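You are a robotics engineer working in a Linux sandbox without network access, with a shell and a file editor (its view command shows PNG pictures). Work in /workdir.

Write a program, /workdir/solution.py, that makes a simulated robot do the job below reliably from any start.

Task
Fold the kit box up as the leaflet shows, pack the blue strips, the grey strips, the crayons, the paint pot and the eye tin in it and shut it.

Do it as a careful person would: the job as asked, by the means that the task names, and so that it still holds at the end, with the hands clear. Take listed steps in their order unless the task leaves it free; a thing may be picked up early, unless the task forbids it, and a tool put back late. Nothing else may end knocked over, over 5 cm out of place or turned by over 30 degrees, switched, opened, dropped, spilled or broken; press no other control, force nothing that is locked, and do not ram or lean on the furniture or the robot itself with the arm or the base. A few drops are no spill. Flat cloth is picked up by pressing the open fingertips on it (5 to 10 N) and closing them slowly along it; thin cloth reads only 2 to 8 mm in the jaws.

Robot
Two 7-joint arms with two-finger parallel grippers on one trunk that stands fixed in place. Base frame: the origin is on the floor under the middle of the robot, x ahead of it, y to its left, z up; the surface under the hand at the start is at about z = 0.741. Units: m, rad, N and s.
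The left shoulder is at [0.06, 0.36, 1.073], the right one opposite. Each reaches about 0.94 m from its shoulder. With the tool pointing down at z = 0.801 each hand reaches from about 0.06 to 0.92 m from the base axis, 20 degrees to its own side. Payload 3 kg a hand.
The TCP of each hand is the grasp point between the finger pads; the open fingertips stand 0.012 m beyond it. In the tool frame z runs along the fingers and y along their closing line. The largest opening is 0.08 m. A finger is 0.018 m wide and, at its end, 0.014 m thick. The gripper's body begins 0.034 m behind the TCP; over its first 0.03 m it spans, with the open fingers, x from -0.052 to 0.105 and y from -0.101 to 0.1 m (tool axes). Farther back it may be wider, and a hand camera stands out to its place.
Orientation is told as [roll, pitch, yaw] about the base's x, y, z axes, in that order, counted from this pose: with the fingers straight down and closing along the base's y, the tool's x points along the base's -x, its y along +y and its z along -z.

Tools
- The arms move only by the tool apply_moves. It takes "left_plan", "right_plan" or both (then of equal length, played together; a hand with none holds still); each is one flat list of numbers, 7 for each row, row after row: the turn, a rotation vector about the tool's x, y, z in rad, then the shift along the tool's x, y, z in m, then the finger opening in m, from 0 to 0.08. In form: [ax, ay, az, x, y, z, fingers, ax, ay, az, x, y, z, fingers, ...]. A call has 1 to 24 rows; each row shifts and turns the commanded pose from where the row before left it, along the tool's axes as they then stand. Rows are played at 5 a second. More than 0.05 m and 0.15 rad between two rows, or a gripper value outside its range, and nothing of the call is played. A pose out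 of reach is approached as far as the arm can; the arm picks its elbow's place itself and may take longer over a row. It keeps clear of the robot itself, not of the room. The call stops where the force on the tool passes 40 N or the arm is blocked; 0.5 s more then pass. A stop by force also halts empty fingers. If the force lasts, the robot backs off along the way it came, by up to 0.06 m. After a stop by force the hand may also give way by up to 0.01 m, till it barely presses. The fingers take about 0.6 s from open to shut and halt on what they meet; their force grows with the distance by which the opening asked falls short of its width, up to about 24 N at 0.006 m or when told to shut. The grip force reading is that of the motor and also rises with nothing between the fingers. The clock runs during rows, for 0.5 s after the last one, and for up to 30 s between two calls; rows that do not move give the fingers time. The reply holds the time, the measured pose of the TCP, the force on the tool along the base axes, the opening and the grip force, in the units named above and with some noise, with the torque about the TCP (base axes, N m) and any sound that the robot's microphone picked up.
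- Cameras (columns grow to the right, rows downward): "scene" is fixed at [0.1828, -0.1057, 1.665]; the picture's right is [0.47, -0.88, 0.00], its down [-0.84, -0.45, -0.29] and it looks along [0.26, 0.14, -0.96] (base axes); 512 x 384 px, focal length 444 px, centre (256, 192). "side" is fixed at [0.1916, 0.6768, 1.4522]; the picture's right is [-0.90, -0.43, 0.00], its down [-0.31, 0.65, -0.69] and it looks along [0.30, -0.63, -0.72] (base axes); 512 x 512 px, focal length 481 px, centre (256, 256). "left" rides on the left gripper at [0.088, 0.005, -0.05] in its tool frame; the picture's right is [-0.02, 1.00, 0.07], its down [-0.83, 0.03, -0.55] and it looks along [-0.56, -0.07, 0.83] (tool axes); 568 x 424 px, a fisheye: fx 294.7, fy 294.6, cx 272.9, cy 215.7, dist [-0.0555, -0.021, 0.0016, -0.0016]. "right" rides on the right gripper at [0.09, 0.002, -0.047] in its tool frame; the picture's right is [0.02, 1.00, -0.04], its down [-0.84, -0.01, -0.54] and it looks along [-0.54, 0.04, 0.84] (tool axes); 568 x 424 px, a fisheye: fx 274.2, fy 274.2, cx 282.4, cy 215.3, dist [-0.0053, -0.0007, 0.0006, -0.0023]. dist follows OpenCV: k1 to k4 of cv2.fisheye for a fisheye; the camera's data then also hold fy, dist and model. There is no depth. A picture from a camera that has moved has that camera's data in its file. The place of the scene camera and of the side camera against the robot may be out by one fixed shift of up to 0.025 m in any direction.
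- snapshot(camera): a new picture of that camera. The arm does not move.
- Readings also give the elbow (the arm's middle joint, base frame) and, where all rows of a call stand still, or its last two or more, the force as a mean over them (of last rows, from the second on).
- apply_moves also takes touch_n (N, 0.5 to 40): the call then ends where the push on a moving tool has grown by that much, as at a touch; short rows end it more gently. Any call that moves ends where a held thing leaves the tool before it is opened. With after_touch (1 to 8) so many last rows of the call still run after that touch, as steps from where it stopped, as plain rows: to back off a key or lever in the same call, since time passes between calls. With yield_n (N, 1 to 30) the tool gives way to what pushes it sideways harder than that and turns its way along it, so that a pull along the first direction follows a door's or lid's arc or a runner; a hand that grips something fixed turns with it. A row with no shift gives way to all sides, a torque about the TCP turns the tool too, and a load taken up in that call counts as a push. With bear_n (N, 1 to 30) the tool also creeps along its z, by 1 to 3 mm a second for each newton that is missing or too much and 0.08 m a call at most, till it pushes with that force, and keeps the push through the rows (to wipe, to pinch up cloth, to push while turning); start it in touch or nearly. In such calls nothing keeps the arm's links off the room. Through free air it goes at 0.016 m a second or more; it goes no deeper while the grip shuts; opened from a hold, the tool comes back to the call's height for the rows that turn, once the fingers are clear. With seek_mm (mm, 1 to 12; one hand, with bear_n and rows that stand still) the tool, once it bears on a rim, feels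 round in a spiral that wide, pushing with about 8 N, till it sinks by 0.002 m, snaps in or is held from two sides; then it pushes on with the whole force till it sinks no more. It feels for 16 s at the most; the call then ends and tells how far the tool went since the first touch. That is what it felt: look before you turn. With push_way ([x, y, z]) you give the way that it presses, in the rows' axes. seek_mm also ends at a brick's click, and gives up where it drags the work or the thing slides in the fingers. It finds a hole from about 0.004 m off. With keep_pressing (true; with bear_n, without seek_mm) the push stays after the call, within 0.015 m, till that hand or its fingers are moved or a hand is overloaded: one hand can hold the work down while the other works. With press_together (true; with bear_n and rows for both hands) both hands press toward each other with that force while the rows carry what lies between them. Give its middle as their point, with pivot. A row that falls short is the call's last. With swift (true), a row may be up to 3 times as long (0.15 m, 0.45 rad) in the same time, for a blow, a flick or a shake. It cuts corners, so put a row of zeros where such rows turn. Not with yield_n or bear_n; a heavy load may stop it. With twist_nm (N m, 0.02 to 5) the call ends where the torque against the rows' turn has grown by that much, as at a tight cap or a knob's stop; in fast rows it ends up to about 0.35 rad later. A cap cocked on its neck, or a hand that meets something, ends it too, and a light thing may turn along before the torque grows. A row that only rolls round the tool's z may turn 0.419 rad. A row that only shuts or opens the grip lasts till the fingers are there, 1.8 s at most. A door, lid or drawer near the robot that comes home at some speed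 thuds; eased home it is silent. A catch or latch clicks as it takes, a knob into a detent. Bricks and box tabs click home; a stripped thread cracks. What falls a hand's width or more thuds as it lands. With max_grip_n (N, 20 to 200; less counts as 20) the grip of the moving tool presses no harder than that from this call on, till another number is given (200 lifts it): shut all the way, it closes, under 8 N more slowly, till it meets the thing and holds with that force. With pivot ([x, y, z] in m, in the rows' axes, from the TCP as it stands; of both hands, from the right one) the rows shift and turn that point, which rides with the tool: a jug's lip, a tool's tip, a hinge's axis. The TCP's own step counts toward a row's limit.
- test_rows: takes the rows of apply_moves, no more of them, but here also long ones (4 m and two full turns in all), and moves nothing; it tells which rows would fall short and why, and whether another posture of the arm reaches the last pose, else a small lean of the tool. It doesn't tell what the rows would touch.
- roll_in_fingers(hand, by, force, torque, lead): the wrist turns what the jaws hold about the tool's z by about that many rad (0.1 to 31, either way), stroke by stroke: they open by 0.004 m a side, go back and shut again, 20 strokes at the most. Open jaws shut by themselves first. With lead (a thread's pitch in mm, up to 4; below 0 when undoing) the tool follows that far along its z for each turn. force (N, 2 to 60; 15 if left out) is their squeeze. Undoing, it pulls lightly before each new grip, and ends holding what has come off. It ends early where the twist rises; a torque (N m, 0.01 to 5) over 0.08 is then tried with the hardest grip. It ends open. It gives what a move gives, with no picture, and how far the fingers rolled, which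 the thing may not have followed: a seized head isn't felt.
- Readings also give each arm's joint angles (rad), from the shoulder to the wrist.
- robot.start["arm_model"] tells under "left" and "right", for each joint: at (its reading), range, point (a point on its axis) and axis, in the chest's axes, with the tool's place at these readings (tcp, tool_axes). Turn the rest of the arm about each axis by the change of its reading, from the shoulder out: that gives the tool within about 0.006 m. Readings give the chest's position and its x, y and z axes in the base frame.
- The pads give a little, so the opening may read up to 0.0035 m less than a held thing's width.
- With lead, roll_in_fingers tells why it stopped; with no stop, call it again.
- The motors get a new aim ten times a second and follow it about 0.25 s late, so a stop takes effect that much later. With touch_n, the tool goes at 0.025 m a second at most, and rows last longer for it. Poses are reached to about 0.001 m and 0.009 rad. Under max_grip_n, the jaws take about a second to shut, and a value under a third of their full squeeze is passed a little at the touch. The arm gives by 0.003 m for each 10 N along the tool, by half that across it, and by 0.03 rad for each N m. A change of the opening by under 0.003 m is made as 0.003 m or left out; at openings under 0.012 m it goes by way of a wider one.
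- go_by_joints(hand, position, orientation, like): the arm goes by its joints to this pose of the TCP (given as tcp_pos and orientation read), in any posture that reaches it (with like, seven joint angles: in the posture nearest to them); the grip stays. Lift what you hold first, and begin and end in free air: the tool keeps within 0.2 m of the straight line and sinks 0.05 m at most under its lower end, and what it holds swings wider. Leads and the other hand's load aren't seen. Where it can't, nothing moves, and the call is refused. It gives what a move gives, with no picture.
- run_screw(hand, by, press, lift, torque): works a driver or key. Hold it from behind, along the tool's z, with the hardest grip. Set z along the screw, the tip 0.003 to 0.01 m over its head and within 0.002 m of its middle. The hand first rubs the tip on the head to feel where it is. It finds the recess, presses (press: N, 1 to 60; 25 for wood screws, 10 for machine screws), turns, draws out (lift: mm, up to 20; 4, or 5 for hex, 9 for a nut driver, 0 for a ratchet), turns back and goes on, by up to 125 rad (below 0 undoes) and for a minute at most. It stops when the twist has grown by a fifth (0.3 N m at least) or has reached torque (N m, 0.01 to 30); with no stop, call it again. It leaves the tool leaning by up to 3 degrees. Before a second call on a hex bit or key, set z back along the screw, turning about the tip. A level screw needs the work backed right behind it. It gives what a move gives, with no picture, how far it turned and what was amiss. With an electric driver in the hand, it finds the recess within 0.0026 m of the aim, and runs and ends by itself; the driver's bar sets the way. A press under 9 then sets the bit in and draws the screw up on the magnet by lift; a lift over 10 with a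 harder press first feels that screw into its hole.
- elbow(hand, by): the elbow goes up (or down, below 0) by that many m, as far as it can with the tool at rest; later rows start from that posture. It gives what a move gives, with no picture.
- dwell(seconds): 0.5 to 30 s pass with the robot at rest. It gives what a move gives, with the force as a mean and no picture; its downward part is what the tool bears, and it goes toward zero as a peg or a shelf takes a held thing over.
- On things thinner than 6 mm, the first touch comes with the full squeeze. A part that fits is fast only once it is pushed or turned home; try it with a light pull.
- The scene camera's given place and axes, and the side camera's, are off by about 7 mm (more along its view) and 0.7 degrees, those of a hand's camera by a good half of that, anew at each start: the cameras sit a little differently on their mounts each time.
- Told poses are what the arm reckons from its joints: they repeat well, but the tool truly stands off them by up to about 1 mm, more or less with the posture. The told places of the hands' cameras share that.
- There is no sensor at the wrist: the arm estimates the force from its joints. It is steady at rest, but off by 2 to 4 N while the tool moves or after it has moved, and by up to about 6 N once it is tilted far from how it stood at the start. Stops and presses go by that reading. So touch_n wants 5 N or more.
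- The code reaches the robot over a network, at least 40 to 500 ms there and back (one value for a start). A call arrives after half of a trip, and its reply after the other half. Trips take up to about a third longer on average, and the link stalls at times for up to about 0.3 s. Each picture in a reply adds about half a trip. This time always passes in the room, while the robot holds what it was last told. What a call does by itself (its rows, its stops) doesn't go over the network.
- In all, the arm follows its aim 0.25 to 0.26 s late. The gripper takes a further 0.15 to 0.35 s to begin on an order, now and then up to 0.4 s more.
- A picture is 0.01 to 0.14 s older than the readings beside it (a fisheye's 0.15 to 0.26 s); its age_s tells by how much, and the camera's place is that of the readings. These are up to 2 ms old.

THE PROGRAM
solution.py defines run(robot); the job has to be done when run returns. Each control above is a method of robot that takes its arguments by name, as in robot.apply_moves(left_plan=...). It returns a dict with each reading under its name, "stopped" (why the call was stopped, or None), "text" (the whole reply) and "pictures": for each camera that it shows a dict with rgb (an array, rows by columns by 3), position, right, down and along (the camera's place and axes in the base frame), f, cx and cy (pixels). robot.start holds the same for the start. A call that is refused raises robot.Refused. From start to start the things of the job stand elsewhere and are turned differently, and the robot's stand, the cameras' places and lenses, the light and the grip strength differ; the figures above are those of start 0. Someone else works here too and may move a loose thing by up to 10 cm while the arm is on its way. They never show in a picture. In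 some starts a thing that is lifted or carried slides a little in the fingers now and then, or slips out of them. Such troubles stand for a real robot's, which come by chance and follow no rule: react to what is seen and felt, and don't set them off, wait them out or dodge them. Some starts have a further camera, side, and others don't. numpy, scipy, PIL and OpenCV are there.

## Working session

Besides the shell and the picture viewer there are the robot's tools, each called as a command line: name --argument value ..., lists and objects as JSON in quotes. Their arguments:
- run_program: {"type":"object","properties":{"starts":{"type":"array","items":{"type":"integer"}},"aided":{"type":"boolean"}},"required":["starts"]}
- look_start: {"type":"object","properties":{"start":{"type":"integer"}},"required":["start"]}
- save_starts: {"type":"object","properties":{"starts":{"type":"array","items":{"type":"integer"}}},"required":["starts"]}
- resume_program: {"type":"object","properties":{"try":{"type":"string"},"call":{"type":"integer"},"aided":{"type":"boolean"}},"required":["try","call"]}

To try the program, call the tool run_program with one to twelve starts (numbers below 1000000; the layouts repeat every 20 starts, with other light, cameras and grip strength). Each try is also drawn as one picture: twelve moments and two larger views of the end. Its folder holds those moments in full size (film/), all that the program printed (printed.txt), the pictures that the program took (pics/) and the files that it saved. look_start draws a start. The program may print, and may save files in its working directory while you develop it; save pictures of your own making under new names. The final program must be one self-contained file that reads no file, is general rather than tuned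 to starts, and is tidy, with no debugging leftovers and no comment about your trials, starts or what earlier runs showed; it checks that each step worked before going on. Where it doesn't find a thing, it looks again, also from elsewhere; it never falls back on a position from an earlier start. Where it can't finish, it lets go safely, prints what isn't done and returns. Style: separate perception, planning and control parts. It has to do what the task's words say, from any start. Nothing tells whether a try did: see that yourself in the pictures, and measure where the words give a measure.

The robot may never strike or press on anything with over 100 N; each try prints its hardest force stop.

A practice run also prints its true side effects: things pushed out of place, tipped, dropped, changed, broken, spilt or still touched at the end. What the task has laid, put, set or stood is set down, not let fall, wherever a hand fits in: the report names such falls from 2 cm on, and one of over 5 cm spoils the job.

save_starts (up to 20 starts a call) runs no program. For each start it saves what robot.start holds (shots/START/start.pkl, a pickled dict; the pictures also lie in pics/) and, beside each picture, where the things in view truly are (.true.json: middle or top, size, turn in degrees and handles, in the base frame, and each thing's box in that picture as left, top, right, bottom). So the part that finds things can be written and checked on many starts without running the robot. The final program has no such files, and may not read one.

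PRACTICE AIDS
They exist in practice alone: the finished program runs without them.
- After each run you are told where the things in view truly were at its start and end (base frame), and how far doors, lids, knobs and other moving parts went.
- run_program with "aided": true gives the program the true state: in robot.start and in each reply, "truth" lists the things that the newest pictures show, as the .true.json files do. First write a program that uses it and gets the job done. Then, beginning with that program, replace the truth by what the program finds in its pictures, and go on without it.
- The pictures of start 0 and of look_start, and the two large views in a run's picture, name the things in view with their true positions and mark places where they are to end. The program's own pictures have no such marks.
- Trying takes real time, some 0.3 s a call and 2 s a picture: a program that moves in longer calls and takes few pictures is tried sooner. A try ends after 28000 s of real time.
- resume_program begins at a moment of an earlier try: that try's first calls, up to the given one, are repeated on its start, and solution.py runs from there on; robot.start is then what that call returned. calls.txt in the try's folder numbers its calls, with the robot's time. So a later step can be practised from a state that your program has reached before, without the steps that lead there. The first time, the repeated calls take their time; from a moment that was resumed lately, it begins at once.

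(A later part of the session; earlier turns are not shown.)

```bash
cd /workdir && cat src/1_models.py src/2_perception.py
```

```text
"""Fold the kit box, pack the five things in it and shut it.

Lengths are in mm and angles in degrees. The box's frame lies on the table under
the middle of its base, with x away from the robot and y toward the lid.
"""
from collections import namedtuple
from dataclasses import dataclass, field, replace
from functools import partial

import cv2
import numpy as np
from scipy import ndimage, optimize
from scipy.spatial.transform import Rotation

LEFT, RIGHT = HANDS = ("left", "right")


class Trouble(Exception):
    """A step did not go as it should."""


# ------------------------------------------------------------------ geometry

def vec(*values):
    return np.array(values, float)


UP = vec(0, 0, 1)
FINGERS_DOWN = np.diag([-1.0, 1.0, -1.0])


def sin(angle):
    return np.sin(np.radians(angle))


def cos(angle):
    return np.cos(np.radians(angle))


def unit(v):
    return v / (np.linalg.norm(v, axis=-1, keepdims=True) + 1e-12)


def wrap(angle, period=360):
    return (angle + period / 2) % period - period / 2


def bearing(direction):
    return np.degrees(np.arctan2(direction[1], direction[0]))


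def turn(axis, angle):
    return Rotation.from_euler(axis, angle, degrees=True).as_matrix()


def attitude(yaw, lean=0, toward=0):
    """Tool axes: fingers down at this yaw, then the wrist leant toward a bearing."""
    return turn("z", toward) @ turn("y", lean) @ turn("z", yaw - toward) @ FINGERS_DOWN


@dataclass(frozen=True)
class Frame:
    """An upright frame within the base frame."""
    origin: np.ndarray
    yaw: float = 0.0

    @property
    def axes(self):
        return turn("z", self.yaw)

    def to_base(self, points):
        return self.origin + np.asarray(points, float) @ self.axes.T

    def from_base(self, points):
        return (np.asarray(points, float) - self.origin) @ self.axes

    def is_off(self, other, distance, angle):
        return np.linalg.norm((self.origin - other.origin)[:2]) > distance or abs(self.yaw - other.yaw) > angle


def prism(outline, low, high):
    """The half-spaces (normals, offsets) of a convex outline drawn out along z."""
    corners = np.c_[outline, np.zeros(len(outline))]
    normals = unit(np.cross(np.roll(corners, -1, 0) - corners, UP))
    normals *= np.sign(normals[0] @ (corners[0] - corners.mean(0)))
    return np.r_[normals, [UP, -UP]], np.r_[(normals * corners).sum(1), high, -low]


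def placed(solid, axes, origin):
    normals = solid[0] @ axes.T
    return normals, solid[1] + normals @ origin


def rays_hit(solids, eye, rays, within=np.inf):
    """Which rays meet a solid within that multiple of their length."""
    hit = np.zeros(len(rays), bool)
    for normals, offsets in solids:
        slope = rays @ normals.T + 1e-12
        reach = (offsets - normals @ eye) / slope
        enter = np.where(slope < 0, reach, 0).max(1, initial=0)
        hit |= enter < np.where(slope > 0, reach, np.inf).min(1, initial=within)
    return hit


def oblong(x0, x1, y0, y1):
    return np.array([(x0, y0), (x1, y0), (x1, y1), (x0, y1)], float)


def along_outline(outline, spacing):
    """Evenly spaced points on a closed outline, and its direction at each."""
    points, directions = [], []
    for a, b in zip(outline, np.roll(outline, -1, 0)):
        count = max(1, round(np.linalg.norm(b - a) / spacing))
        points += [a + (b - a) * (k + 0.5) / count for k in range(count)]
        directions += [unit(b - a)] * count
    return np.array(points), np.array(directions)


# ------------------------------------------------- shapes of the box and hand

CARD = 3.0
WALL = 47.0
HALF_X, HALF_Y = 81.5, 76.5
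LID_HALF, LID_LENGTH = 76.5, 143.5

Panel = namedtuple("Panel", "parent outward crease outline")


def cut_blank():
    """The panels of the flat blank; each is creased `crease` mm along `outward`."""
    back, front = vec(0, 1, 0), vec(0, -1, 0)
    panels = {
        "base": Panel(None, back, 0, oblong(-HALF_X, HALF_X, -HALF_Y, HALF_Y)),
        "front wall": Panel("base", front, HALF_Y, oblong(-HALF_X, HALF_X, -123.5, -HALF_Y)),
        "wall top": Panel("front wall", front, 123.5, oblong(-79, 79, -130.5, -123.5)),
        "inner wall": Panel("wall top", front, 130.5,
                            vec((-79, -130.5), (-76, -175.5), (76, -175.5), (79, -130.5))),
        "back wall": Panel("base", back, HALF_Y, oblong(-HALF_X, HALF_X, HALF_Y, 123.5)),
        "lid": Panel("back wall", back, 123.5, oblong(-77.5, 77.5, 123.5, 267)),
        "tuck": Panel("lid", back, 267, vec((-72, 267), (72, 267), (60.5, 305.5), (-60.5, 305.5))),
    }
    front_ear = vec((84.5, -73), (126.5, -73), (126.5, -115), (116.5, -133), (84.5, -133))
    back_ear = vec((84.5, 73), (126.5, 73), (126.5, 110), (116.5, 128), (84.5, 128))
    wing = vec((76.5, 129.5), (84, 131.5), (92, 137), (98, 143.5), (108, 158), (115.5, 174),
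               (115.5, 245), (76.5, 260))
    for end, sign in (("near", -1), ("far", 1)):
        mirror, outward, side = (sign, 1), vec(sign, 0, 0), f"{end} side"
        panels[side] = Panel("base", outward, HALF_X, oblong(HALF_X, 128.5, -73, 73) * mirror)
        panels[f"{end} front ear"] = Panel(side, front, 73, front_ear * mirror)
        panels[f"{end} back ear"] = Panel(side, back, 73, back_ear * mirror)
        panels[f"{end} wing"] = Panel("lid", outward, LID_HALF, wing * mirror)
        panels[f"{end} tab"] = Panel("inner wall", front, 175.5, oblong(28, 61, -178.5, -175.5) * mirror)
    return panels


PANELS = cut_blank()
SLABS = {name: prism(panel.outline, 0, CARD) for name, panel in PANELS.items()}
RIMS = {name: along_outline(np.c_[panel.outline, [CARD / 2] * len(panel.outline)], 4)
        for name, panel in PANELS.items()}


def hangs_on(name, other):
    return name is not None and (name == other or hangs_on(PANELS[name].parent, other))


@dataclass(frozen=True)
class Box:
    """Where the box is and how far each of its creases is folded."""
    frame: Frame
    folds: dict = field(default_factory=dict)

    def fold(self, name):
        return self.folds.get(name, 0.0)

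    def folded(self, folds):
        return replace(self, folds={**self.folds, **folds})

    def moved(self, shift, yaw=0.0):
        return replace(self, frame=Frame(self.frame.origin + shift, self.frame.yaw + yaw))

    def placements(self):
        """For each panel, the (axes, origin) that take the flat blank to the base frame."""
        result = {None: (self.frame.axes, self.frame.origin)}
        for name, panel in PANELS.items():
            axes, origin = result[panel.parent]
            point, axis = crease_line(name)
            bend = Rotation.from_rotvec(axis * np.radians(self.fold(name))).as_matrix()
            result[name] = axes @ bend, origin + axes @ (point - bend @ point)
        del result[None]
        return result

    def solids(self):
        return [placed(SLABS[name], *where) for name, where in self.placements().items()]

    def rim(self):
        """Points along the edges of all panels."""
        return np.concatenate([RIMS[name][0] @ axes.T + origin for name, (axes, origin) in self.placements().items()])


def crease_line(name):
    panel = PANELS[name]
    return panel.outward * panel.crease + UP * CARD / 2, np.cross(panel.outward, UP)


def hand_solids(tcp, axes, opening):
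    """A gripper with its camera and wrist, drawn a little large."""
    blocks = [(-26, 26, -105, 105, -60, -31), (-35, 35, -105, 105, -104, -52),
              (-56, -30, -19, 19, -89, -42), (-60, 60, -60, 60, -300, -100)]
    for thickness, low, high in ((18, -6, 15), (30, -34, -3)):
        inner, outer = opening / 2 - 3, opening / 2 + thickness
        blocks += [(-13, 13, inner, outer, low, high), (-13, 13, -outer, -inner, low, high)]
    blocks += [(76, 116, -20, 22, -89, -45), (30, 85, -9, 11, -104, -61)]
    return [placed(prism(oblong(*block[:4]), *block[4:]), axes, tcp) for block in blocks]



# -------------------------------------------------------- the things to pack

Kind = namedtuple("Kind", "size round ground prints")

WHITE, INK, YELLOW = (195, 182, 160), (45, 40, 35), (190, 155, 55)
WAX = (145, 55, 45), (185, 100, 50), (70, 115, 55), (55, 80, 135), (100, 60, 110), INK
LABEL = [(WHITE, -15.1, 15.1, -20, 20), ((140, 128, 110), -12, 12, -7, 7)]

# A print is a colour with (x0, x1, y0, y1) of an oblong or (x, y, radius) of a disc.
KINDS = {
    "blue strips": Kind((107, 29.7, 18.5), False, (48, 78, 130), LABEL),
    "grey strips": Kind((107, 29.7, 18.5), False, (100, 90, 90), LABEL),
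    "crayons": Kind((85, 46, 18), False, YELLOW, [
        ((105, 88, 48), -36, 36, 9, 19.5),
        *((colour, 12.3 * k - 35.2, 12.3 * k - 26.3, -30, 2.5) for k, colour in enumerate(WAX))]),
    "paint pot": Kind((37, 37, 34.5), True, (165, 120, 55), [
        ((76, 66, 58), 0, 0, 14.2), ((172, 145, 45), -14.5, 14.5, -4, 4)]),
    "eye tin": Kind((45, 45, 22), True, (150, 150, 130), [
        ((52, 102, 50), 0, 0, 20), ((115, 145, 102), -10.5, 10.5, -11, -5.7),
        *((WHITE, x, 5, 6.9) for x in (-7.5, 7.5)), *((INK, x, 4, 3.1) for x in (-6.7, 8.3))]),
}


@dataclass(frozen=True)
class Thing:
    """A thing to pack: the middle and the axes of its top in the base frame, and its scale."""
    name: str
    top: np.ndarray
    axes: np.ndarray
    scale: float = 1.0

    @property
    def size(self):
        return np.multiply(KINDS[self.name].size, (self.scale, self.scale, 1))

    @property
    def yaw(self):
        return bearing(self.axes[:, 0])

    def changed(self, by):
        """Shifted, turned about its own axes and scaled by seven numbers."""
        return Thing(self.name, self.top + self.axes @ by[:3],
                     self.axes @ Rotation.from_rotvec(np.radians(by[3:6])).as_matrix(), self.scale + by[6])

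    def carried(self, start, end):
        """Where it comes to as the hand that holds it goes from one (tcp, axes) to another."""
        spin = end[1] @ start[1].T
        return replace(self, top=end[0] + spin @ (self.top - start[0]), axes=spin @ self.axes)

    def rim(self):
        """Points along the edge of its top."""
        if KINDS[self.name].round:
            outline = np.array([(cos(angle), sin(angle)) for angle in range(0, 360, 6)])
        else:
            outline = along_outline(oblong(-1, 1, -1, 1), 0.05)[0]
        return self.top + (outline * self.size[:2] / 2) @ self.axes[:, :2].T

# ---------------------------------------------------------------- perception

CONTRAST = 0.05  # a clear step in greenness between card and table
BACKDROP = 300  # how far the table is trusted to reach behind the box
MOUNT_DOUBT = [4, 4, 8, 0.4, 0.4, 0.4, 0.4]  # of a camera's shift, turn and blur


class View:
    """One picture of a hand camera, with the hands that may stand in its way."""

    def __init__(self, camera, picture, hands, mount):
        self.camera, self.picture, self.hands, self.mount = camera, picture, hands, mount
        self.rgb = np.asarray(picture["rgb"], np.float32)
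        red, green, blue = np.moveaxis(np.log(cv2.GaussianBlur(self.rgb, (0, 0), 0.7) + 8), 2, 0)
        light = cv2.GaussianBlur(self.rgb, (0, 0), 1).max(2)
        self.burnt = np.clip((light - 238) / 12, 0, 1)  # overexposed pixels lose their hue; they count as card
        self.brightness, self.brownness = green, red - 1.3 * blue
        self.greenness = green - 0.65 * red - 0.35 * blue - 0.07 * self.burnt
        self.greenness[cv2.erode(light, np.ones((5, 5), np.uint8)) < 22] = np.nan
        self.told_axes = np.stack([picture[k] for k in ("right", "down", "along")], 1)

    @property
    def eye(self):
        return 1000 * np.asarray(self.picture["position"]) + self.told_axes @ self.mount[:3]

    @property
    def axes(self):
        return self.told_axes @ Rotation.from_rotvec(np.radians(self.mount[3:6])).as_matrix()

    def project(self, points):
        lens = self.picture
        x, y, z = np.moveaxis((points - self.eye) @ self.axes, -1, 0)
        radius = np.hypot(x, y) + 1e-9
        angle = np.arctan2(radius, z)
        if lens.get("model") == "fisheye":
            spread = angle * np.polyval([*lens["dist"][::-1], 1], angle ** 2)
        else:
            spread = np.tan(angle)
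        scale = np.where(angle < 1.3, spread, 10) / radius
        return lens["cx"] + lens["f"] * scale * x - 0.5, lens["cy"] + lens.get("fy", lens["f"]) * scale * y - 0.5

    def sample(self, image, points):
        """The image's values at a 2-D array of points in space; NaN out of sight."""
        if not points.size:
            return np.zeros(points.shape[:-1] + image.shape[2:])
        columns, rows = (a.astype(np.float32) for a in self.project(points))
        return cv2.remap(image, columns, rows, cv2.INTER_LINEAR, borderValue=(np.nan,) * 3)


def silhouette(view, box):
    """Points where the box's outline should show against the table, their outward normals and their panels."""
    eye, parts = view.eye, []
    for name, (axes, origin) in box.placements().items():
        points, directions = RIMS[name][0] @ axes.T + origin, RIMS[name][1] @ axes.T
        across = np.cross(unit(points - eye), directions)
        broadside = np.linalg.norm(across, axis=1) > 0.35
        for normals in (unit(across[broadside]), -unit(across[broadside])):
            face = np.sign(normals @ axes[:, 2])[:, None] * axes[:, 2] * CARD / 2
            parts.append((points[broadside] + face, normals, np.full(len(normals), name, object)))
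    points, normals, names = (np.concatenate(part) for part in zip(*parts))
    solids = box.solids() + view.hands
    free = np.isfinite(view.sample(view.greenness, np.stack([points - 4 * normals, points + 4 * normals]))).all(0)
    rays, heights = points - eye, points[:, 2] - box.frame.origin[2]
    free &= heights * np.hypot(*rays.T[:2]) < -BACKDROP * rays[:, 2]
    for margin in (0.6, 3, 6):
        free[free] = ~rays_hit(solids, eye, rays[free] + margin * normals[free])
    return points[free], normals[free], names[free]


def edge_offsets(view, points, normals, reach):
    """How far along each normal the card gives way to the table, how clearly (0 to 1), and the glare there.

    Blur lets the brighter side of an edge look larger, in proportion to that glare.
    """
    offsets = np.linspace(-reach - 2, reach + 2, 49)
    pitch = offsets[1] - offsets[0]
    lines = points[:, None] + offsets[:, None] * normals[:, None]
    beside = unit(np.cross(normals, points - view.eye))[:, None]
    profile = np.mean([view.sample(view.greenness, lines + k * beside) for k in (-1.3, 0, 1.3)], 0)
    slope = np.nan_to_num(ndimage.gaussian_filter1d(profile, 0.8 / pitch, axis=1, order=1, mode="nearest"))
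    peak = offsets[np.where(np.abs(offsets) <= reach, slope, -1).argmax(1)]
    step = slope * (np.abs(offsets - peak[:, None]) <= 2)
    weight = np.maximum(step, 0) ** 2 + 1e-12
    clearness = np.clip(step.sum(1) / CONTRAST * 2 - 0.7, 0, 1) * np.isfinite(profile).all(1)
    inside, outside = view.sample(view.brightness, points + (peak + [[-3], [3]])[..., None] * normals)
    glare = np.nan_to_num(inside - outside) * np.linalg.norm(points - view.eye, axis=1) / view.picture["f"]
    return (weight * offsets).sum(1) / weight.sum(1) - (1 + view.mount[6]) * glare, clearness, glare


def search_box(views, box, span, swing, pitch):
    """The pose on a grid round the box's last one that best puts card inside and table outside."""
    steps = np.arange(-span, span + 0.1, pitch)
    shifts = np.array([(x, y, 0) for x in steps for y in steps])
    yaws = np.arange(-swing, swing + 0.1, pitch / 2.5)
    score = np.zeros((len(yaws), len(shifts))) - 1e-3 * np.linalg.norm(shifts, axis=1)
    for view in views:
        points, normals, _ = (part[::3] for part in silhouette(view, box))
        for row, yaw in enumerate(yaws):
            outside, inside = (
                view.sample(view.greenness, box.frame.origin + shifts[:, None]
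                            + (points + side * normals - box.frame.origin) @ turn("z", yaw).T)
                for side in (pitch, -pitch))
            score[row] += np.nansum(np.clip((outside - inside) / (1.5 * CONTRAST), -1, 1), 1)
    row, column = np.unravel_index(score.argmax(), score.shape)
    return box.moved(shifts[column], yaws[row])


Fit = namedtuple("Fit", "box agreeing share doubt")


def fit_box(views, box, creases=(), height=False, mounts=False, reaches=(5, 3, 2, 2)):
    """Fit the box's outline to the pictures by robust least squares.

    Free are its place and yaw, the folds of `creases` and, on request, the
    table's height and the cameras' mounts (which are corrected in place).
    """
    mount_of = {view.camera: view.mount for view in views} if mounts else {}
    sigma = np.r_[20, 20, 20 if height else 1e-4, 10, [8] * len(creases), MOUNT_DOUBT * len(mount_of)]
    total = np.concatenate([np.zeros(4 + len(creases)), *mount_of.values()])
    for reach in reaches:
        rows, misses, clearness = [np.zeros((0, len(sigma)))], [[]], [[]]
        where, visible = box.placements(), 1
        for view in views:
            points, normals, names = silhouette(view, box)
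            if not len(points):
                continue
            columns = [normals, np.radians(np.cross(points - box.frame.origin, normals) @ UP)]
            for crease in creases:
                (axes, origin), (point, axis) = where[crease], crease_line(crease)
                lever = np.cross(points - origin - axes @ point, normals) @ (axes @ axis)
                columns.append(np.radians(lever) * [hangs_on(name, crease) for name in names])
            offset, clear, glare = edge_offsets(view, points, normals, reach)
            mounting = np.c_[-normals @ view.axes, np.radians(np.cross(normals, points - view.eye)) @ view.axes, glare]
            columns += [mounting * (camera == view.camera) for camera in mount_of]
            rows.append(np.column_stack(columns))
            misses.append(offset)
            clearness.append(clear)
            visible += np.sum(view.sample(view.burnt, points[None] + 4 * normals) < 0.5)
        rows, misses, clearness = (np.concatenate(part) for part in (rows, misses, clearness))
        change = np.zeros(len(sigma))
        for scale in np.geomspace(reach, 0.2 * reach, 6):
            weight = clearness / (1 + ((misses - rows @ change) / scale) ** 2) ** 2
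            normal = rows.T @ (rows * weight[:, None]) + np.diag(sigma ** -2)
            change = np.linalg.solve(normal, rows.T @ (weight * misses) - total / sigma ** 2)
        total += change
        box = box.moved(change[:3], change[3])
        box = box.folded({name: box.fold(name) + by for name, by in zip(creases, change[4:])})
        for mount, by in zip(mount_of.values(), change[4 + len(creases):].reshape(-1, len(MOUNT_DOUBT))):
            mount += by
    agreeing = int(np.sum((clearness > 0.3) & (np.abs(misses - rows @ change) < 1)))
    doubt = dict(zip(("x", "y", "z", "yaw", *creases), np.sqrt(np.diag(np.linalg.inv(normal)))))
    return Fit(box, agreeing, agreeing / visible, doubt)


def table_threshold(view, box):
    """The greenness that parts the table from card and paper in this picture, taken round the box."""
    points, normals, _ = silhouette(view, box)
    pairs = np.stack([points + 5 * normals, points - 5 * normals])
    outside, inside = view.sample(view.greenness, pairs)
    seen = outside - inside > CONTRAST / 2
    contrast = np.where(view.sample(view.burnt, pairs)[1] > 0, CONTRAST, outside - inside)
    return np.median(outside[seen]) - np.median(contrast[seen]) / 2 if seen.sum() >= 10 else np.nan


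def judge_fold(views, box, name, angles):
    """The box with that fold of a crease which the pictures bear out best."""
    thresholds = [table_threshold(view, box) for view in views]

    def evidence(angle):
        total = -0.01 * abs(angle - box.fold(name))
        for view, threshold in zip(views, thresholds):
            points, normals, _ = silhouette(view, box.folded({name: angle}))
            outside, inside = view.sample(view.greenness, np.stack([points + 2.5 * normals, points - 2.5 * normals]))
            step = np.clip((outside - inside) / CONTRAST, -1, 1)
            total += np.nansum(step) - 2 * np.sum((inside > threshold) & (step < 0.4))
        return total

    return box.folded({name: max(angles, key=evidence)})


def ear_fold(views, box, name):
    """How far an ear of an upright side is folded, by the brown line of its cut upper edge."""
    edge = np.linspace(*np.c_[PANELS[name].outline[1:3], [CARD / 2] * 2], 30)[8:]
    across = edge + np.arange(-8, 9)[:, None, None] * UP

    def ridge(angle):
        axes, origin = box.folded({name: angle}).placements()[name]
        profiles = np.array([view.sample(view.brownness, origin + across @ axes.T).mean(1) for view in views])
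        beside = np.maximum(profiles[:, :4].min(1), profiles[:, -4:].min(1))
        return np.nansum(np.maximum(profiles[:, 7:10].mean(1) - beside, 0))

    return max(range(-24, 130, 2), key=ridge)


def find_box(views, box, unsure):
    """Find the box at or round its last pose, and measure the `unsure` folds, each among its given angles."""
    def settled(guess):
        guess = fit_box(views, guess, reaches=(8, 4)).box
        for name, angles in unsure.items():
            guess = judge_fold(views, guess, name, angles)
        return fit_box(views, guess, list(unsure), reaches=(8, 5, 3, 2))

    fit = settled(search_box(views, box, 15, 5, 5))
    elsewhere = search_box(views, box, 120, 16, 8)
    if fit.box.frame.is_off(elsewhere.frame, 12, 6):
        other = settled(elsewhere)
        if other.agreeing > 1.2 * fit.agreeing:
            fit = other
    if fit.agreeing < 50 or fit.share < 0.3:
        raise Trouble("the box is not to be seen")
    return fit.box


def level_grid(x0, x1, y0, y1, z, pitch):
    x, y = np.meshgrid(np.arange(x0, x1, pitch), np.arange(y0, y1, pitch), indexing="ij")
    return np.stack([x, y, np.full(x.shape, z)], -1).astype(float)


class Table:
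    """The table's near edge, and the outlines of what stands on it besides the box."""

    def __init__(self, views, box):
        z = box.frame.origin[2]
        self.edge, self.slope = max(((edge, slope) for edge in range(220, 370, 4) for slope in np.arange(-0.2, 0.2, 0.01)),
                                    key=lambda line: self.step_across(views, *line, z))
        grid, votes = level_grid(200, 800, -400, 640, z, 4), []
        for view in views:
            green = view.sample(cv2.blur(view.greenness, (3, 3)), grid) - table_threshold(view, box)
            hidden = rays_hit(view.hands, view.eye, (grid - view.eye).reshape(-1, 3)).reshape(green.shape)
            seen = np.isfinite(green) & ~hidden & (view.sample(view.burnt, grid) < 0.1)
            votes.append(seen * np.where((green > 0) & (green < 2 * CONTRAST), -1.5, 1))
        blank = rays_hit(box.solids(), view.eye, (grid - view.eye).reshape(-1, 3)).reshape(green.shape)
        taken = ndimage.binary_opening((sum(votes) > 0) & ~blank & (self.overhang(grid) < -15), np.ones((7, 7)))
        self.obstacles = grid[taken & ~ndimage.binary_erosion(taken)]

    @staticmethod
    def step_across(views, edge, slope, z):
        pairs = vec(*([(edge + slope * y + side, y, z) for y in range(-300, 600, 20)] for side in (6, -6)))
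        return sum(np.nansum(np.clip(np.subtract(*view.sample(view.greenness, pairs)) / CONTRAST, -1, 1))
                   for view in views)

    def overhang(self, points):
        return self.edge + self.slope * points[..., 1] - points[..., 0]
```

```bash
cd /workdir && cat src/3_things.py src/4_planning.py src/5_moves.py
```

```text
def printed_top(name, points):
    """The colours of a thing's top at points in its own frame, and which of the points lie on it."""
    kind, x, y = KINDS[name], points[..., 0], points[..., 1]
    colours = np.full(points.shape, kind.ground, np.float32)
    for colour, *shape in kind.prints:
        if len(shape) == 3:
            depth = shape[2] - np.hypot(x - shape[0], y - shape[1])
        else:
            depth = np.minimum.reduce([x - shape[0], shape[1] - x, y - shape[2], shape[3] - y])
        colours += np.clip(0.5 + depth / 2.5, 0, 1)[..., None] * (colour - colours)
    across = points[..., :2] / (np.divide(kind.size[:2], 2) - 0.5)
    return colours, np.linalg.norm(across, 2 if kind.round else np.inf, axis=-1) < 1


def shades(colours):
    return np.log(np.nan_to_num(colours, nan=90) + 20)


def pattern(colours, mask, blur):
    """The shades within the mask, blurred, as a unit vector that ignores sloping light and most of a cast."""
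    weight = np.repeat(mask[..., None], 3, 2).astype(np.float32)
    total, share = (cv2.GaussianBlur(image, (0, 0), blur)[mask] for image in (shades(colours) * weight, weight))
    values = total / share
    for ramp in np.nonzero(mask):
        ramp = unit(ramp - ramp.mean())
        values = values - (ramp * (ramp @ values.mean(1)))[:, None]
    return unit((values - 0.7 * values.mean(0) - 0.3 * values.mean()).ravel())


def likely_places(view, name, grid, count):
    """The poses on a level grid at which the picture looks most like the thing's top."""
    colours = view.sample(cv2.GaussianBlur(view.rgb, (0, 0), 1), grid)
    image, pitch = shades(colours), grid[1, 0, 0] - grid[0, 0, 0]
    half = pitch * np.ceil(np.hypot(*KINDS[name].size[:2]) / 2 / pitch)
    patch = level_grid(-half, half + 1, -half, half + 1, 0, pitch)
    yaws, scores = np.arange(0, 360, 10), []
    for yaw in yaws:
        drawn, mask = printed_top(name, patch @ turn("z", yaw))
        kernel = np.zeros_like(drawn)
        kernel[mask] = pattern(drawn, mask, 0.7).reshape(-1, 3)
        match = sum(cv2.filter2D(image[..., k], -1, kernel[..., k]) for k in range(3))
        mean, square = (cv2.filter2D(image ** power, -1, mask / mask.sum()) for power in (1, 2))
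        scores.append(match / np.sqrt(mask.sum() * ((square - mean ** 2).sum(2) + 0.27 * mean.var(2) + 0.03)))
    best = np.max(scores, 0) * np.isfinite(colours[..., 0])
    peaks = sorted(zip(*np.nonzero(best == ndimage.maximum_filter(best, 15))), key=lambda at: -best[at])
    return [Thing(name, grid[at], turn("z", yaws[np.argmax(scores, 0)[at]])) for at in peaks[:count]]


FREE = vec(30, 30, 30, 2, 2, 30, 0.3)  # doubts about a thing's shift, turn and scale
ON_ITS_LEVEL = vec(30, 30, 0, 0, 0, 30, 0)
IN_THE_JAWS = vec(30, 30, 0, 0, 0, 0, 0)


def fit_thing(views, thing, doubt):
    """Fit the print on a thing's top to the pictures; return the thing and the likeness (up to 1)."""
    length, width, _ = np.ceil(np.divide(KINDS[thing.name].size, 2))
    patch = level_grid(-length, length + 1, -width, width + 1, 0, 1)
    drawn, on_top = printed_top(thing.name, patch)
    steps = np.diag([0.4, 0.4, 0.4, 1, 1, 1, 0.01])[doubt > 0]
    prior, total = np.diag(0.03 * (steps.sum(1) / doubt[doubt > 0]) ** 2), np.zeros(len(steps))

    def points(guess):
        return guess.top + guess.scale * patch @ guess.axes.T

    def in_sight(view):
        hidden = rays_hit(view.hands, view.eye, (points(thing) - view.eye).reshape(-1, 3), 0.9)
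        return on_top & np.isfinite(view.sample(view.brightness, points(thing))) & ~hidden.reshape(on_top.shape)

    def seen(guess):
        return np.concatenate([pattern(view.sample(view.rgb, points(guess)), mask, blur) for view, mask in masks])

    for blur in (4, 2, 0.8):
        masks = [(view, mask) for view, mask in zip(views, map(in_sight, views)) if mask.sum() > 0.6 * on_top.sum()]
        if not masks:
            return thing, 0.0
        wanted = np.concatenate([pattern(drawn, mask, blur) for _, mask in masks])
        for _ in range(6):
            slopes = np.array([seen(thing.changed(step)) - seen(thing.changed(-step)) for step in steps]) / 2
            change = np.linalg.solve(slopes @ slopes.T + prior, slopes @ (wanted - seen(thing)) - prior @ total)
            change /= max(1, np.abs(change).max() / 8)
            thing, total = thing.changed(change @ steps), total + change
    return thing, float(wanted @ seen(thing)) / len(masks)


ALIKE = {"blue strips": 0.88, "grey strips": 0.88, "crayons": 0.62, "paint pot": 0.75, "eye tin": 0.6}


def best_match(views, guesses, doubt, leniency=0.0):
    """The best of the guesses once fitted to the pictures, or None if none is borne out."""
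    fits = [fit_thing(views, guess, doubt) for guess in guesses]
    fits = [(thing, likeness) for thing, likeness in fits
            if likeness > ALIKE[thing.name] - leniency and abs(thing.scale - 1) < 0.16]
    return max(fits, key=lambda fit: fit[1])[0] if fits else None


def find_thing(views, name, last_seen, grid):
    """Find a thing where it was last seen, or else with its top about on the grid."""
    return (last_seen and best_match(views, [last_seen], FREE)
            or best_match(views, [guess for view in views for guess in likely_places(view, name, grid, 2)], FREE))

# ------------------------------------------------------------------ planning

TIP = vec(0, 0, 12)  # between the fingertips, in the tool's axes
NOSE = vec(-9, 0, 12)  # the fingertips' edge that faces away from the camera
HEEL = vec(9, 0, 12)  # their edge that faces it
FINGER = 14.0  # a fingertip's thickness
OVER_WALLS = 62.0  # this height just clears the box's walls
HOVER = 80.0  # fingertips at this height pass well over them


@dataclass(frozen=True)
class Aim:
    """A hand's pose: the tool's `point` is at `place`. No `opening` leaves the jaws as they are."""
    place: np.ndarray
    axes: np.ndarray
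    opening: float = None
    point: np.ndarray = field(default_factory=TIP.copy)

    def shifted(self, shift):
        return replace(self, place=np.add(self.place, shift))

    def at_height(self, z):
        return replace(self, place=vec(*self.place[:2], z))

    def opened(self, opening):
        return replace(self, opening=opening)


def waiting_for(aims):
    """For each hand's aim, a pose above it and toward that hand's end of the box."""
    return {hand: Aim((aim.place[0] / 2, aim.place[1] + 110 * OWN_END[hand], 125), aim.axes)
            for hand, aim in aims.items()}


def looking_down_at(x, y, z):
    """The right hand with its camera nearly over that place."""
    return Aim((x, y + 60, z + 165), attitude(90, 18, 90), 80)


OWN_END = {LEFT: 1, RIGHT: -1}
TABLE_ABOUT = 741.0
OVERVIEW = {LEFT: Aim((440, 230, 300), attitude(0, 18)), RIGHT: Aim((440, -130, 300), attitude(0, 18))}
ROUND_THE_BLANK = [{LEFT: Aim((-20, 190, 130), attitude(0)), RIGHT: Aim((-30, -130, 150), attitude(0))},
                   {LEFT: Aim((0, 170, 170), attitude(90)), RIGHT: Aim((10, -150, 110), attitude(180))},
                   {LEFT: Aim((0, 230, 120), attitude(-90)), RIGHT: Aim((0, -110, 120), attitude(90))}]
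OVER_TRAY = {LEFT: Aim((0, 250, 125), attitude(-90)), RIGHT: Aim((0, -50, 145), attitude(90))}
OVER_LID = {**OVER_TRAY, LEFT: Aim((0, 270, 125), attitude(90))}
BY_OPEN_BOX = {LEFT: Aim((0, 330, 210), attitude(-90, 20, 90)), RIGHT: Aim((0, -5, 150), attitude(90))}
BY_SHUT_BOX = {LEFT: Aim((0, 160, 110), attitude(-90)), RIGHT: Aim((0, -140, 110), attitude(90))}


def viewpoints(box):
    """The poses and the cameras from which to measure the box as it is folded now."""
    if box.fold("lid") > 80:
        return BY_SHUT_BOX, HANDS
    if box.fold("back wall") > 0:
        return BY_OPEN_BOX, [RIGHT]
    return OVER_LID if box.fold("inner wall") > 80 else OVER_TRAY, HANDS


Room = namedtuple("Room", "clear carried left_near right_far")

TRAY_ROOM = Room(clear=[(-165, 165, -150, 310), (-90, 90, -208, 0), (0, 226, 25, 100)],
                 carried=[(-142, -62, 0), (-100, 130, 0), (-60, 267, 0)],
                 left_near=[(-8, 110, 0), (0, 205, 0)], right_far=[(125, -125, 0), (70, -40, 0), (-122, 125, 0)])
LID_ROOM = Room(clear=[(-90, 90, -120, 345), (0, 214, 195, 270)],
                carried=[(-130, 186, 0), (-90, -76, 0)],
                left_near=[], right_far=[(-140, 186, 0)])
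PACK_ROOM = Room(clear=[(-110, 130, -212, 0), (-110, 165, -130, 400)],
                 carried=[(-125, -76, 0), (-125, 76, 0)],
                 left_near=[(-20, 50, 0)], right_far=[(45, 30, 0)])


def best_frame(table, room, shoulders, now):
    """A place for the box that gives both hands the room and the reach which a stage needs."""
    best = np.inf, now
    for yaw in range(-14, 15, 2):
        axes = turn("z", yaw)
        origins = level_grid(380, 560, 60, 330, now.origin[2], 5).reshape(-1, 1, 3)
        cost = 0.3 * yaw ** 2 + 0.002 * ((origins[:, 0] - now.origin) ** 2).sum(1)
        x, y, _ = np.moveaxis((table.obstacles - origins) @ axes, 2, 0)
        for x0, x1, y0, y1 in room.clear:
            depth = np.minimum.reduce([x - x0, x1 - x, y - y0, y1 - y]).max(1, initial=-99)
            cost += 10 * np.maximum(depth, 0) ** 2 + 0.2 * np.maximum(depth + 15, 0) ** 2
        carried, left, right = (origins + np.reshape(points, (-1, 3)) @ axes.T for points in room[1:])
        cost += 0.5 * (np.maximum(table.overhang(carried), 0) ** 2).sum(1)
        cost += 0.2 * (np.maximum(390 - np.linalg.norm((left - shoulders[LEFT])[..., :2], axis=2), 0) ** 2).sum(1)
        cost += 0.2 * (np.maximum(np.linalg.norm((right - shoulders[RIGHT])[..., :2], axis=2) - 740, 0) ** 2).sum(1)
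        if cost.min() < best[0]:
            best = cost.min(), Frame(origins[cost.argmin(), 0], yaw)
    return best[1]


ELBOW_OUT = {LEFT: 42, RIGHT: -30}


def elbow_out_posture(model, hand, tcp, axes):
    """Joint angles for a pose in the chest's axes, with the elbow swung away from the other arm."""
    points, spins = 1000 * np.array(model["point"]), unit(np.array(model["axis"]))

    def misses(joints):
        bent, origin, places = np.eye(3), np.zeros(3), []
        for point, bend in zip(points, Rotation.from_rotvec(spins * (joints - model["at"])[:, None]).as_matrix()):
            places.append(bent @ point + origin)
            bent, origin = bent @ bend, origin + bent @ (point - bend @ point)
        elbow, reach = places[3] - places[0], unit(places[4] - places[0])
        aside = unit(np.cross(UP, reach))
        swivel = np.degrees(np.arctan2(elbow @ aside, elbow @ np.cross(reach, aside)))
        twist = Rotation.from_matrix(bent @ np.transpose(model["tool_axes"]) @ axes.T).as_rotvec()
        return np.r_[bent @ model["tcp"] * 1000 + origin - tcp, 300 * twist, 0.1 * (swivel - ELBOW_OUT[hand])]

    low, high = np.transpose(model["range"])
    low[1] = 0  # the shoulder is not to flip over
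    tries = [optimize.least_squares(misses, [0, 0.7, 0.9, 2.1, -0.7, 0.9, wrist], bounds=(low + 0.1, high - 0.1),
                                    max_nfev=60) for wrist in (-2.5, 0.8)]
    return min(tries, key=lambda result: result.cost).x


def on_blank(yaw):
    """Where the hands press to drag a blank that lies at this yaw, with all fingertips off its creases."""
    askew = np.clip(yaw / 37, 0, 1)
    return {LEFT: Aim((52 * askew, 200 - 22 * askew ** 2, 0), attitude(-yaw), 20),
            RIGHT: Aim((-30 * askew, 29 * cos(yaw) - 100, 0), attitude(-yaw), 44)}


# A flap is bent to `overfold` for some `seconds`, so that it springs back to about `rest`.
Flap = namedtuple("Flap", "hand root length yaw lean_aside holder overfold seconds rest")

_ON_LID = Aim((42, 256, 3), attitude(-90, 22, 90), 46)
_BY_LID_CREASE = Aim((-10, 150, 3), attitude(90, 20, -90), 60)
FLAPS = {
    "near side": Flap(RIGHT, (-HALF_X, -62), WALL, 90, 0, Aim((62, 24, 0), attitude(0), 80), 151, 20, 87.5),
    "far side": Flap(LEFT, (HALF_X, 62), WALL, -90, 0, Aim((-58, -24, 0), attitude(180), 80), 151, 20, 87.5),
    "near wing": Flap(RIGHT, (-LID_HALF, 184), 39, 90, 12, _ON_LID, 160, 3, 91),
    "far wing": Flap(LEFT, (LID_HALF, 233), 39, -90, 0, _BY_LID_CREASE, 160, 3, 91),
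    "tuck": Flap(LEFT, (30, 267), 38.5, 0, 0, _BY_LID_CREASE, 122, 0, 61),
}
SIDES, LID_FLAPS = ("near side", "far side"), ("near wing", "far wing", "tuck")
FRONT = "front wall", "wall top", "inner wall"


class FlapPlan:
    """How a shut finger's outer face takes a flap by its rim and folds it over."""

    def __init__(self, name):
        self.flap, self.out = FLAPS[name], PANELS[name].outward
        self.root = vec(*self.flap.root, 0)
        self.axes = attitude(self.flap.yaw)
        self.point = TIP - FINGER * self.out @ self.axes

    def rim(self, angle):
        """The flap's lower outer edge, from the root."""
        length, half = self.flap.length, CARD / 2
        return (self.out * (length * cos(angle) + half * sin(angle))
                + UP * (half + length * sin(angle) - half * cos(angle)))

    def beside(self, angle, gap):
        aim = Aim(self.root + self.rim(angle) + gap * self.out, self.axes, 0, self.point)
        return aim.at_height(max(aim.place[2] - 8, 1.5))

    def lifting(self, touching, angles):
        return [touching.shifted(self.rim(angle) - self.rim(angles[0])) for angle in angles]

    def pushing(self, angle):
        lean = np.interp(angle, (40, 80, 150, 165), (0, 22, 22, 0))
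        slope = max(angle, 90 - lean)
        below_rim = np.interp(angle, (32, 80), (6, 10)) * (self.out * cos(slope) + UP * sin(slope))
        aside = turn("x", np.interp(angle, (40, 80), (0, self.flap.lean_aside)))
        axes = aside @ attitude(self.flap.yaw, lean, bearing(self.out))
        return Aim(self.root + self.rim(angle) - below_rim, axes, 0, self.point)

    def leaving(self, overfold):
        clear = replace(self.pushing(95), axes=turn("x", self.flap.lean_aside) @ self.axes).shifted(18 * self.out)
        return [self.pushing(angle) for angle in np.linspace(overfold, 95, 6)] + [clear, clear.at_height(HOVER)]


Ear = namedtuple("Ear", "hand yaw holder")

ON_BACK_WALL = Aim((-12, 110, 0), attitude(0), 80)
EARS = {
    "far back ear": Ear(LEFT, -90, Aim((0, -110, 0), attitude(180), 80)),
    "near back ear": Ear(RIGHT, 90, _ON_LID),
    "far front ear": Ear(RIGHT, 90, ON_BACK_WALL),
    "near front ear": Ear(RIGHT, 90, ON_BACK_WALL),
}


def ear_plan(name, side_fold, pinch=16):
    """Aims that sweep an ear inward, pinch it toward its side wall, and leave again.

    After a front ear the side is pushed upright, or the ear's corner would stand in the inner wall's way.
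    """
    across, along = PANELS[PANELS[name].parent].outward, PANELS[name].outward
    wall = HALF_X + 40 * cos(np.clip(side_fold, 70, 100))

    def aim(inward, beyond, z, opening):
        return Aim(across * (wall - inward) + along * (73 + beyond) + z * UP, attitude(EARS[name].yaw), opening)

    squeezed = wall - 86 + pinch / 2
    sweep = [aim(*at, 0) for at in ((-38, 52, 23), (-10, 52, 23), (8, 46, 24), (19, 33, 29), (16, 22, 35), (12, 16, 37))]
    sweep += [aim(12, 16, 37, 50)] * 2 + [aim(12, -5, 37, 50), aim(squeezed, -30, 37, 50)]
    leave = [aim(squeezed, -30, 37, 50)] * 3 + [aim(12, -5, 37, 50), aim(12, 24, 37, 50)]
    if "front" in name:
        leave += [aim(32, 24, 37, 80)] * 3 + [aim(32, -15, 37, 80)] + [aim(wall - 41.5, -15, 37, 80)] * 3
    return sweep, [aim(squeezed, -30, 37, pinch)] * 6, leave + [leave[-1].shifted(5 * across).at_height(HOVER)]


class FrontPlan:
    """How the open right hand lifts the front wall by the inner wall's rim, and rolls that over."""
    OPENING, ASTRIDE = 62, attitude(180, 15)
    FIRST, SECOND = (NOSE + vec(0, side * (62 / 2 + FINGER), 0) for side in (1, -1))

    @staticmethod
    def rim(angle):
        return 55 * vec(0, 1 - cos(angle), sin(angle))

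    def finger(self, point, place, yaw, roll):
        return Aim(place, turn("y", roll) @ attitude(yaw), self.OPENING, point)

    def before_rim(self):
        return self.finger(self.FIRST, (-45, -185, 0), 87, -0.4)

    def lifting(self, start):
        """The first finger lifts the rim by friction, so that the second gets under it."""
        angles = [0] * 6 + list(np.cumsum(np.linspace(1, 2.6, 8)))
        aims = [self.finger(self.FIRST, start + self.rim(a), 87, -0.4 + 6.4 * a / angles[-1]) for a in angles]
        aims += [self.finger(self.FIRST, aims[-1].place, yaw, 6) for yaw in (88.5, 90)]
        second = aims[-1].place + aims[-1].axes @ (self.SECOND - self.FIRST)
        aims += [self.finger(self.SECOND, second, yaw, 6) for yaw in (91.5, 93)]
        return aims + [self.finger(self.SECOND, second + self.rim(a) - self.rim(angles[-1]), 93 + k, 6 - k)
                       for k, a in enumerate((17, 20, 23, 26))]

    def raising(self):
        middle = TIP - vec(0, (self.OPENING + FINGER) / 2, 0)
        return [self.finger(middle, (42, -HALF_Y - out - 9 * abs(sin(yaw)) - 7 * abs(cos(yaw)), z), yaw, 0)
                for out, z, yaw in ((86, 27, 100), (78, 41, 110), (66, 55, 125), (48, 68, 150), (35, 74, 165),
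                                    (22, 77, 180), (-5, 77, 180), (-26, 73, 180))]

    def reaching_over(self):
        return [Aim((52, -75, 70), self.ASTRIDE, 56), Aim((51, -63, 66), self.ASTRIDE, 40),
                Aim((49, -65.5, 58), self.ASTRIDE, 40)]

    def raising_again(self):
        """For a wall that has sprung out with its creases bent: the outer finger pushes, the inner one keeps high."""
        return [Aim((48, y, z), turn("x", tilt) @ self.ASTRIDE, opening, TIP + vec(0, opening / 2, 0))
                for y, z, tilt, opening in ((-134, 28, 25, 80), (-112, 28, 29, 80), (-92, 33, 33, 80),
                                            (-80, 38, 35, 80), (-80, 38, 35, 56), (-80, 39, 33, 56),
                                            (-80, 40, 25, 46), (-81, 43, 12, 40))]

    def rolling(self):
        """The inner finger draws outward as it bends the inner wall down, to keep the front wall off the ears."""
        return [Aim(place, self.ASTRIDE, opening) for *place, opening in (
            (46, -66, 47, 40), (43, -65.5, 37, 33), (40, -68, 30, 26), (40, -70.5, 24, 20), (40, -70.5, 19, 20))]


def on_front_wall(z, opening):
    return Aim((0, -73, z), attitude(180), opening)


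def behind_lid(y, z, lean, x=0):
    return Aim((x, y, z), attitude(-90, lean, 90), 66, NOSE)


def tipped(aim, angle):
    """An aim that moves with the tray as that tips forward over its front edge."""
    edge = vec(0, -78, 0)
    return replace(aim, place=edge + turn("x", angle) @ (aim.place - edge), axes=turn("x", angle) @ aim.axes)


def under_lid(tip, slope, lean, x=0):
    """The left fingertips far out under the lid, which rises at `slope` from the tipped tray."""
    _, y, z = tipped(behind_lid(HALF_Y, CARD / 2, 0), tip).place
    return behind_lid(y + 165 * cos(slope), z + 165 * sin(slope), lean, x)


def on_lid(fold, distance, above=CARD / 2):
    """y and z of a point of the lid, with the back wall upright."""
    return (HALF_Y - distance * sin(fold) + above * cos(fold),
            WALL + CARD / 2 + distance * cos(fold) + above * sin(fold))


def astride_lid(fold, yaw=0, roll=8):
    """The left hand with one finger on the lid and, at yaw 0, the other behind the back wall."""
    return Aim((-22 - 7 * sin(yaw), *on_lid(fold, 66 - 7 * cos(yaw))),
               turn("x", fold - 90) @ turn("z", yaw) @ turn("x", -roll) @ FINGERS_DOWN, 66, TIP - vec(0, 33, 0))


def against_tuck(lid_fold, tuck_fold):
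    """The right fingertips on the tuck's outer face."""
    slope, distance = tuck_fold + lid_fold - 90, np.interp(tuck_fold, (55, 108), (31, 26))
    y, z = on_lid(lid_fold, LID_LENGTH, 0)
    place = (-15, y + 2 - distance * cos(slope) - CARD / 2 * sin(slope), z - distance * sin(slope) + CARD / 2 * cos(slope))
    return Aim(place, attitude(90, 33, -90), 60, NOSE)




Grasp = namedtuple("Grasp", "aim leeway tight_side")


def tip_depth(thing):
    """How far the fingertips reach below a thing's top."""
    return min(thing.size[2] - 6, 18)


def plan_grasp(thing, obstacles):
    """The grasp, in the base frame, that keeps the fingers best clear of the obstacle points."""
    if KINDS[thing.name].round:
        options = [(yaw, 0, abs(yaw - 110) / 100) for yaw in range(20, 200, 10)]
    else:
        options = [(100 + wrap(thing.yaw - 100, 180), along, abs(along) / 8) for along in range(-24, 25, 3)]
    grasps = []
    for yaw, along, awkward in options:
        axes = turn("z", yaw)
        place = thing.top + axes @ (along, 0, -tip_depth(thing))
        x, y, z = ((obstacles - place) @ axes).T
        gap = np.abs(y) - thing.size[1] / 2 - np.interp(z, (18, 37, 43, 46), (FINGER, 26, 26, 80))
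        beside = (z > -2) & (np.abs(x) < np.where(z < 43, 12, 34))
        left, right = (gap[beside & (side * y > 0)].min(initial=14) for side in (1, -1))
        aim = Aim(place + axes[:, 1] * (left - right) / 4, attitude(yaw), thing.size[1] + (left + right) / 2)
        grasp = Grasp(aim, min(left, right), axes[:, 1] * (1 if left < right else -1))
        grasps.append((min(grasp.leeway, 9) - awkward, grasp))
    return max(grasps, key=lambda rated: rated[0])[1]


def prying(thing, grasp):
    """The shut fingers, leant so that one edge dips into the gap that is too tight for a grasp."""
    side, gap = grasp.tight_side, FINGER + grasp.leeway
    axes = attitude(bearing(-grasp.aim.axes[:, 0]), 28, bearing(side))
    place = grasp.aim.place + side * ((thing.top - grasp.aim.place) @ side + thing.size[1] / 2 + 0.7 * gap)
    return Aim(place, axes, 0, TIP + FINGER * side @ grasp.aim.axes).at_height(thing.top[2] + 3)


STRIPS_FROM, STRIPS_APART, ELBOW_ROOM = -66, 24, 18


def slot(thing, strips):
    """Where the middle of a thing's top is set down in the box, and the hand's yaw there.

    The bundles of strips lie side by side and carry the crayons and the tin; the pot stands beside them.
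    The first bundle is set down ELBOW_ROOM short of its place, which the fingers need at the wall.
    """
    (length, width, height), (_, strip_width, strip_height) = thing.size, strips.size
    x, y, below, yaw = {
        "blue strips": (STRIPS_FROM + ELBOW_ROOM + width / 2, 1.5, 0, 90),
        "grey strips": (STRIPS_FROM + strip_width + STRIPS_APART + width / 2, 1.5, 0, 90),
        "crayons": (STRIPS_FROM + length / 2, -45 + width / 2, strip_height, 180),
        "paint pot": (46, 20, 0, 180),
        "eye tin": (STRIPS_FROM + strip_width + STRIPS_APART / 2, 32, strip_height, 90),
    }[thing.name]
    return vec(x, y, CARD + below + height), yaw


def lies_inside(thing, box):
    """Whether the thing lies in the box clear of the lid, its wings and its tuck."""
    x, y, z = box.frame.from_base(thing.rim()).T
    return np.abs(x).max() < 74 and y.min() > -64 and y.max() < 73 and z.max() < 54
```

```bash
cd /workdir && cat dev/prog.py dev/jl.py && cat mk && ls dev | tr '\n' ' ' && ls tries 2>/dev/null | tail -20; ls
```

```text
import glob,sys,types
src=''.join(open(f).read() for f in sorted(glob.glob('/workdir/src/[0-9]_*.py')))
exec(compile(src,'/tmp/prog_all.py','exec')); open('/tmp/prog_all.py','w').write(src)
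np.set_printoptions(suppress=True,linewidth=200,precision=2)
import pickle
def load_look(path,mounts=None):
    d=pickle.load(open(path,'rb'))
    d['V']=[View(c,dict(p,rgb=cv2.imdecode(p['rgb'],1)),h,m if mounts is None else mounts[c]) for c,p,h,m in d['views']]
    for k in ('box','true'):
        if d[k]: d[k]=Box(Frame(d[k][0],d[k][1]),d[k][2])
    return d
def rundir(r): return sorted(glob.glob('/workdir/runs/'+r+('' if 'start' in r else '*')))[-1]
def looks(r): return sorted(glob.glob(rundir(r)+'/look*.pkl'))
def draw(v,box,reach=3,gain=0,scale=1):
    im=cv2.resize(np.ascontiguousarray(v.rgb[...,::-1]).astype(np.uint8),None,fx=scale,fy=scale,interpolation=cv2.INTER_CUBIC); P,N,_=silhouette(v,box)
    if len(P):
        o,c,_=edge_offsets(v,P,N,reach); a=(np.stack(v.project(P),1)+.5)*scale; b=(np.stack(v.project(P+N*o[:,None]*gain),1)+.5)*scale
        for p,q,oo,cc in zip(a,b,o,c):
            col=(255,0,0) if cc<.3 else (0,255,0) if abs(oo)<1 else (0,0,255)
            cv2.circle(im,tuple(p.astype(int).tolist()),1,col,-1)
            if gain and cc>.3: cv2.line(im,tuple(p.astype(int).tolist()),tuple(q.astype(int).tolist()),col)
    return im
def mont(ims,k=3,path='/tmp/a.png'):
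    h=max(i.shape[0] for i in ims); w=max(i.shape[1] for i in ims); ims=[cv2.copyMakeBorder(i,0,h-i.shape[0],0,w-i.shape[1],0) for i in ims]
    k=min(k,len(ims)); ims+=[ims[0]*0]*(-len(ims)%k); cv2.imwrite(path,np.vstack([np.hstack(ims[i:i+k]) for i in range(0,len(ims),k)]))
def shot(s):
    import json
    S=pickle.load(open(f'/workdir/shots/{s}/start.pkl','rb')); T={}
    for f in glob.glob(f'/workdir/shots/{s}/pics/*.true.json'):
        j=json.load(open(f))
        for t in (j if isinstance(j,list) else j['things']): T[t['name']]=t
    t=T['kit box']; box=Box(Frame(np.array(t['centre'])*1000-(0,0,1.5),t['yaw']))
    so={h:hand_solids(1000*np.array(S[h+'_tcp_pos']),Rotation.from_euler('xyz',S[h+'_orientation']).as_matrix()@FINGERS_DOWN,80) for h in HANDS}
    return [View(h,S['pictures'][h],so[h][:-2]+so[other_hand(h)],np.zeros(len(MOUNT_DOUBT))) for h in HANDS],box,T
import sys,glob
from arm import *
d=sorted(glob.glob('/workdir/runs/'+sys.argv[1]+'*'))[-1]
for i,l in enumerate(open(d+'/joints.txt')):
    t,a,b,s=eval(l); a,b=np.array(a),np.array(b); g=gap(a,b); la,lb=limit('left',a),limit('right',b)
    if g[0]<25 or la[0]<.12 or lb[0]<.12 or t in sys.argv[2:]: print(i,t,'gap %.0f(%d%d)'%g,'sw %.0f %.0f'%(swivel('left',a),swivel('right',b)),'lim %.2f@%d %.2f@%d'%(*la,*lb))
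#!/usr/bin/env python3
"""mk [until=NAME] [RUN STEP] | mk final"""
import sys,glob,base64,zlib,pickle
a=sys.argv[1:]; src=''.join(open(f).read() for f in sorted(glob.glob('/workdir/src/[0-9]_*.py')))
if a!=['final']:
    until=[x[6:] for x in a if x.startswith('until=')]; a=[x for x in a if '=' not in x]; state=None
    if a:
        d=sorted(glob.glob('/workdir/runs/'+a[0]+'*'))[-1]; b=open(f'{d}/state{int(a[1]):02d}.pkl','rb').read()
        st=pickle.loads(b); state=base64.b64encode(zlib.compress(b)).decode(); print('resume',d.split('/')[-1],'call',st['n'],st['name'])
    src+=open('/workdir/dev/hooks.py').read()+f'STATE = {state!r}\nUNTIL = {(until or [None])[0]!r}\n'
    for x in sys.argv[1:]:
        if x.startswith('with='): src+=open('/workdir/dev/'+x[5:]+'.py').read()
compile(src,'s','exec'); open('/workdir/solution.py','w').write(src)
import symtable,builtins,re
def walk(t):
    yield t
    for c in t.get_children(): yield from walk(c)
top=symtable.symtable(src,'s','exec'); defined={s.get_name() for s in top.get_symbols() if s.is_assigned() or s.is_imported() or s.is_namespace()}|set(dir(builtins))
used={s.get_name() for t in walk(top) for s in t.get_symbols() if s.is_global() and s.is_referenced()}
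if used-defined: print('UNDEFINED',used-defined)
if a==['final']: print('unused',defined-used-set(dir(builtins))-{'run'},[m for m in re.findall(r'    def (\w+)',src) if len(re.findall(r'\b'+m+r'\b',src))<2], 'long',[i+1 for i,l in enumerate(src.split('\n')) if len(l)>120])
a.png all_left.png all_right.png all_scene.png all_side.png arm.py b.png c.png cam.py e1.py e2.py e3.py e4.py e5.py e6.py hooks.py items.py jl.py lay.py lib.py lib2.py mock.py old_job.py prog.py refront.py show.py sub.py t1.py t2.py NOTES.md
dev
lastlog
lg
ll
lr
mk
mont
pics
runs
shots
solution.py
src
start0
```

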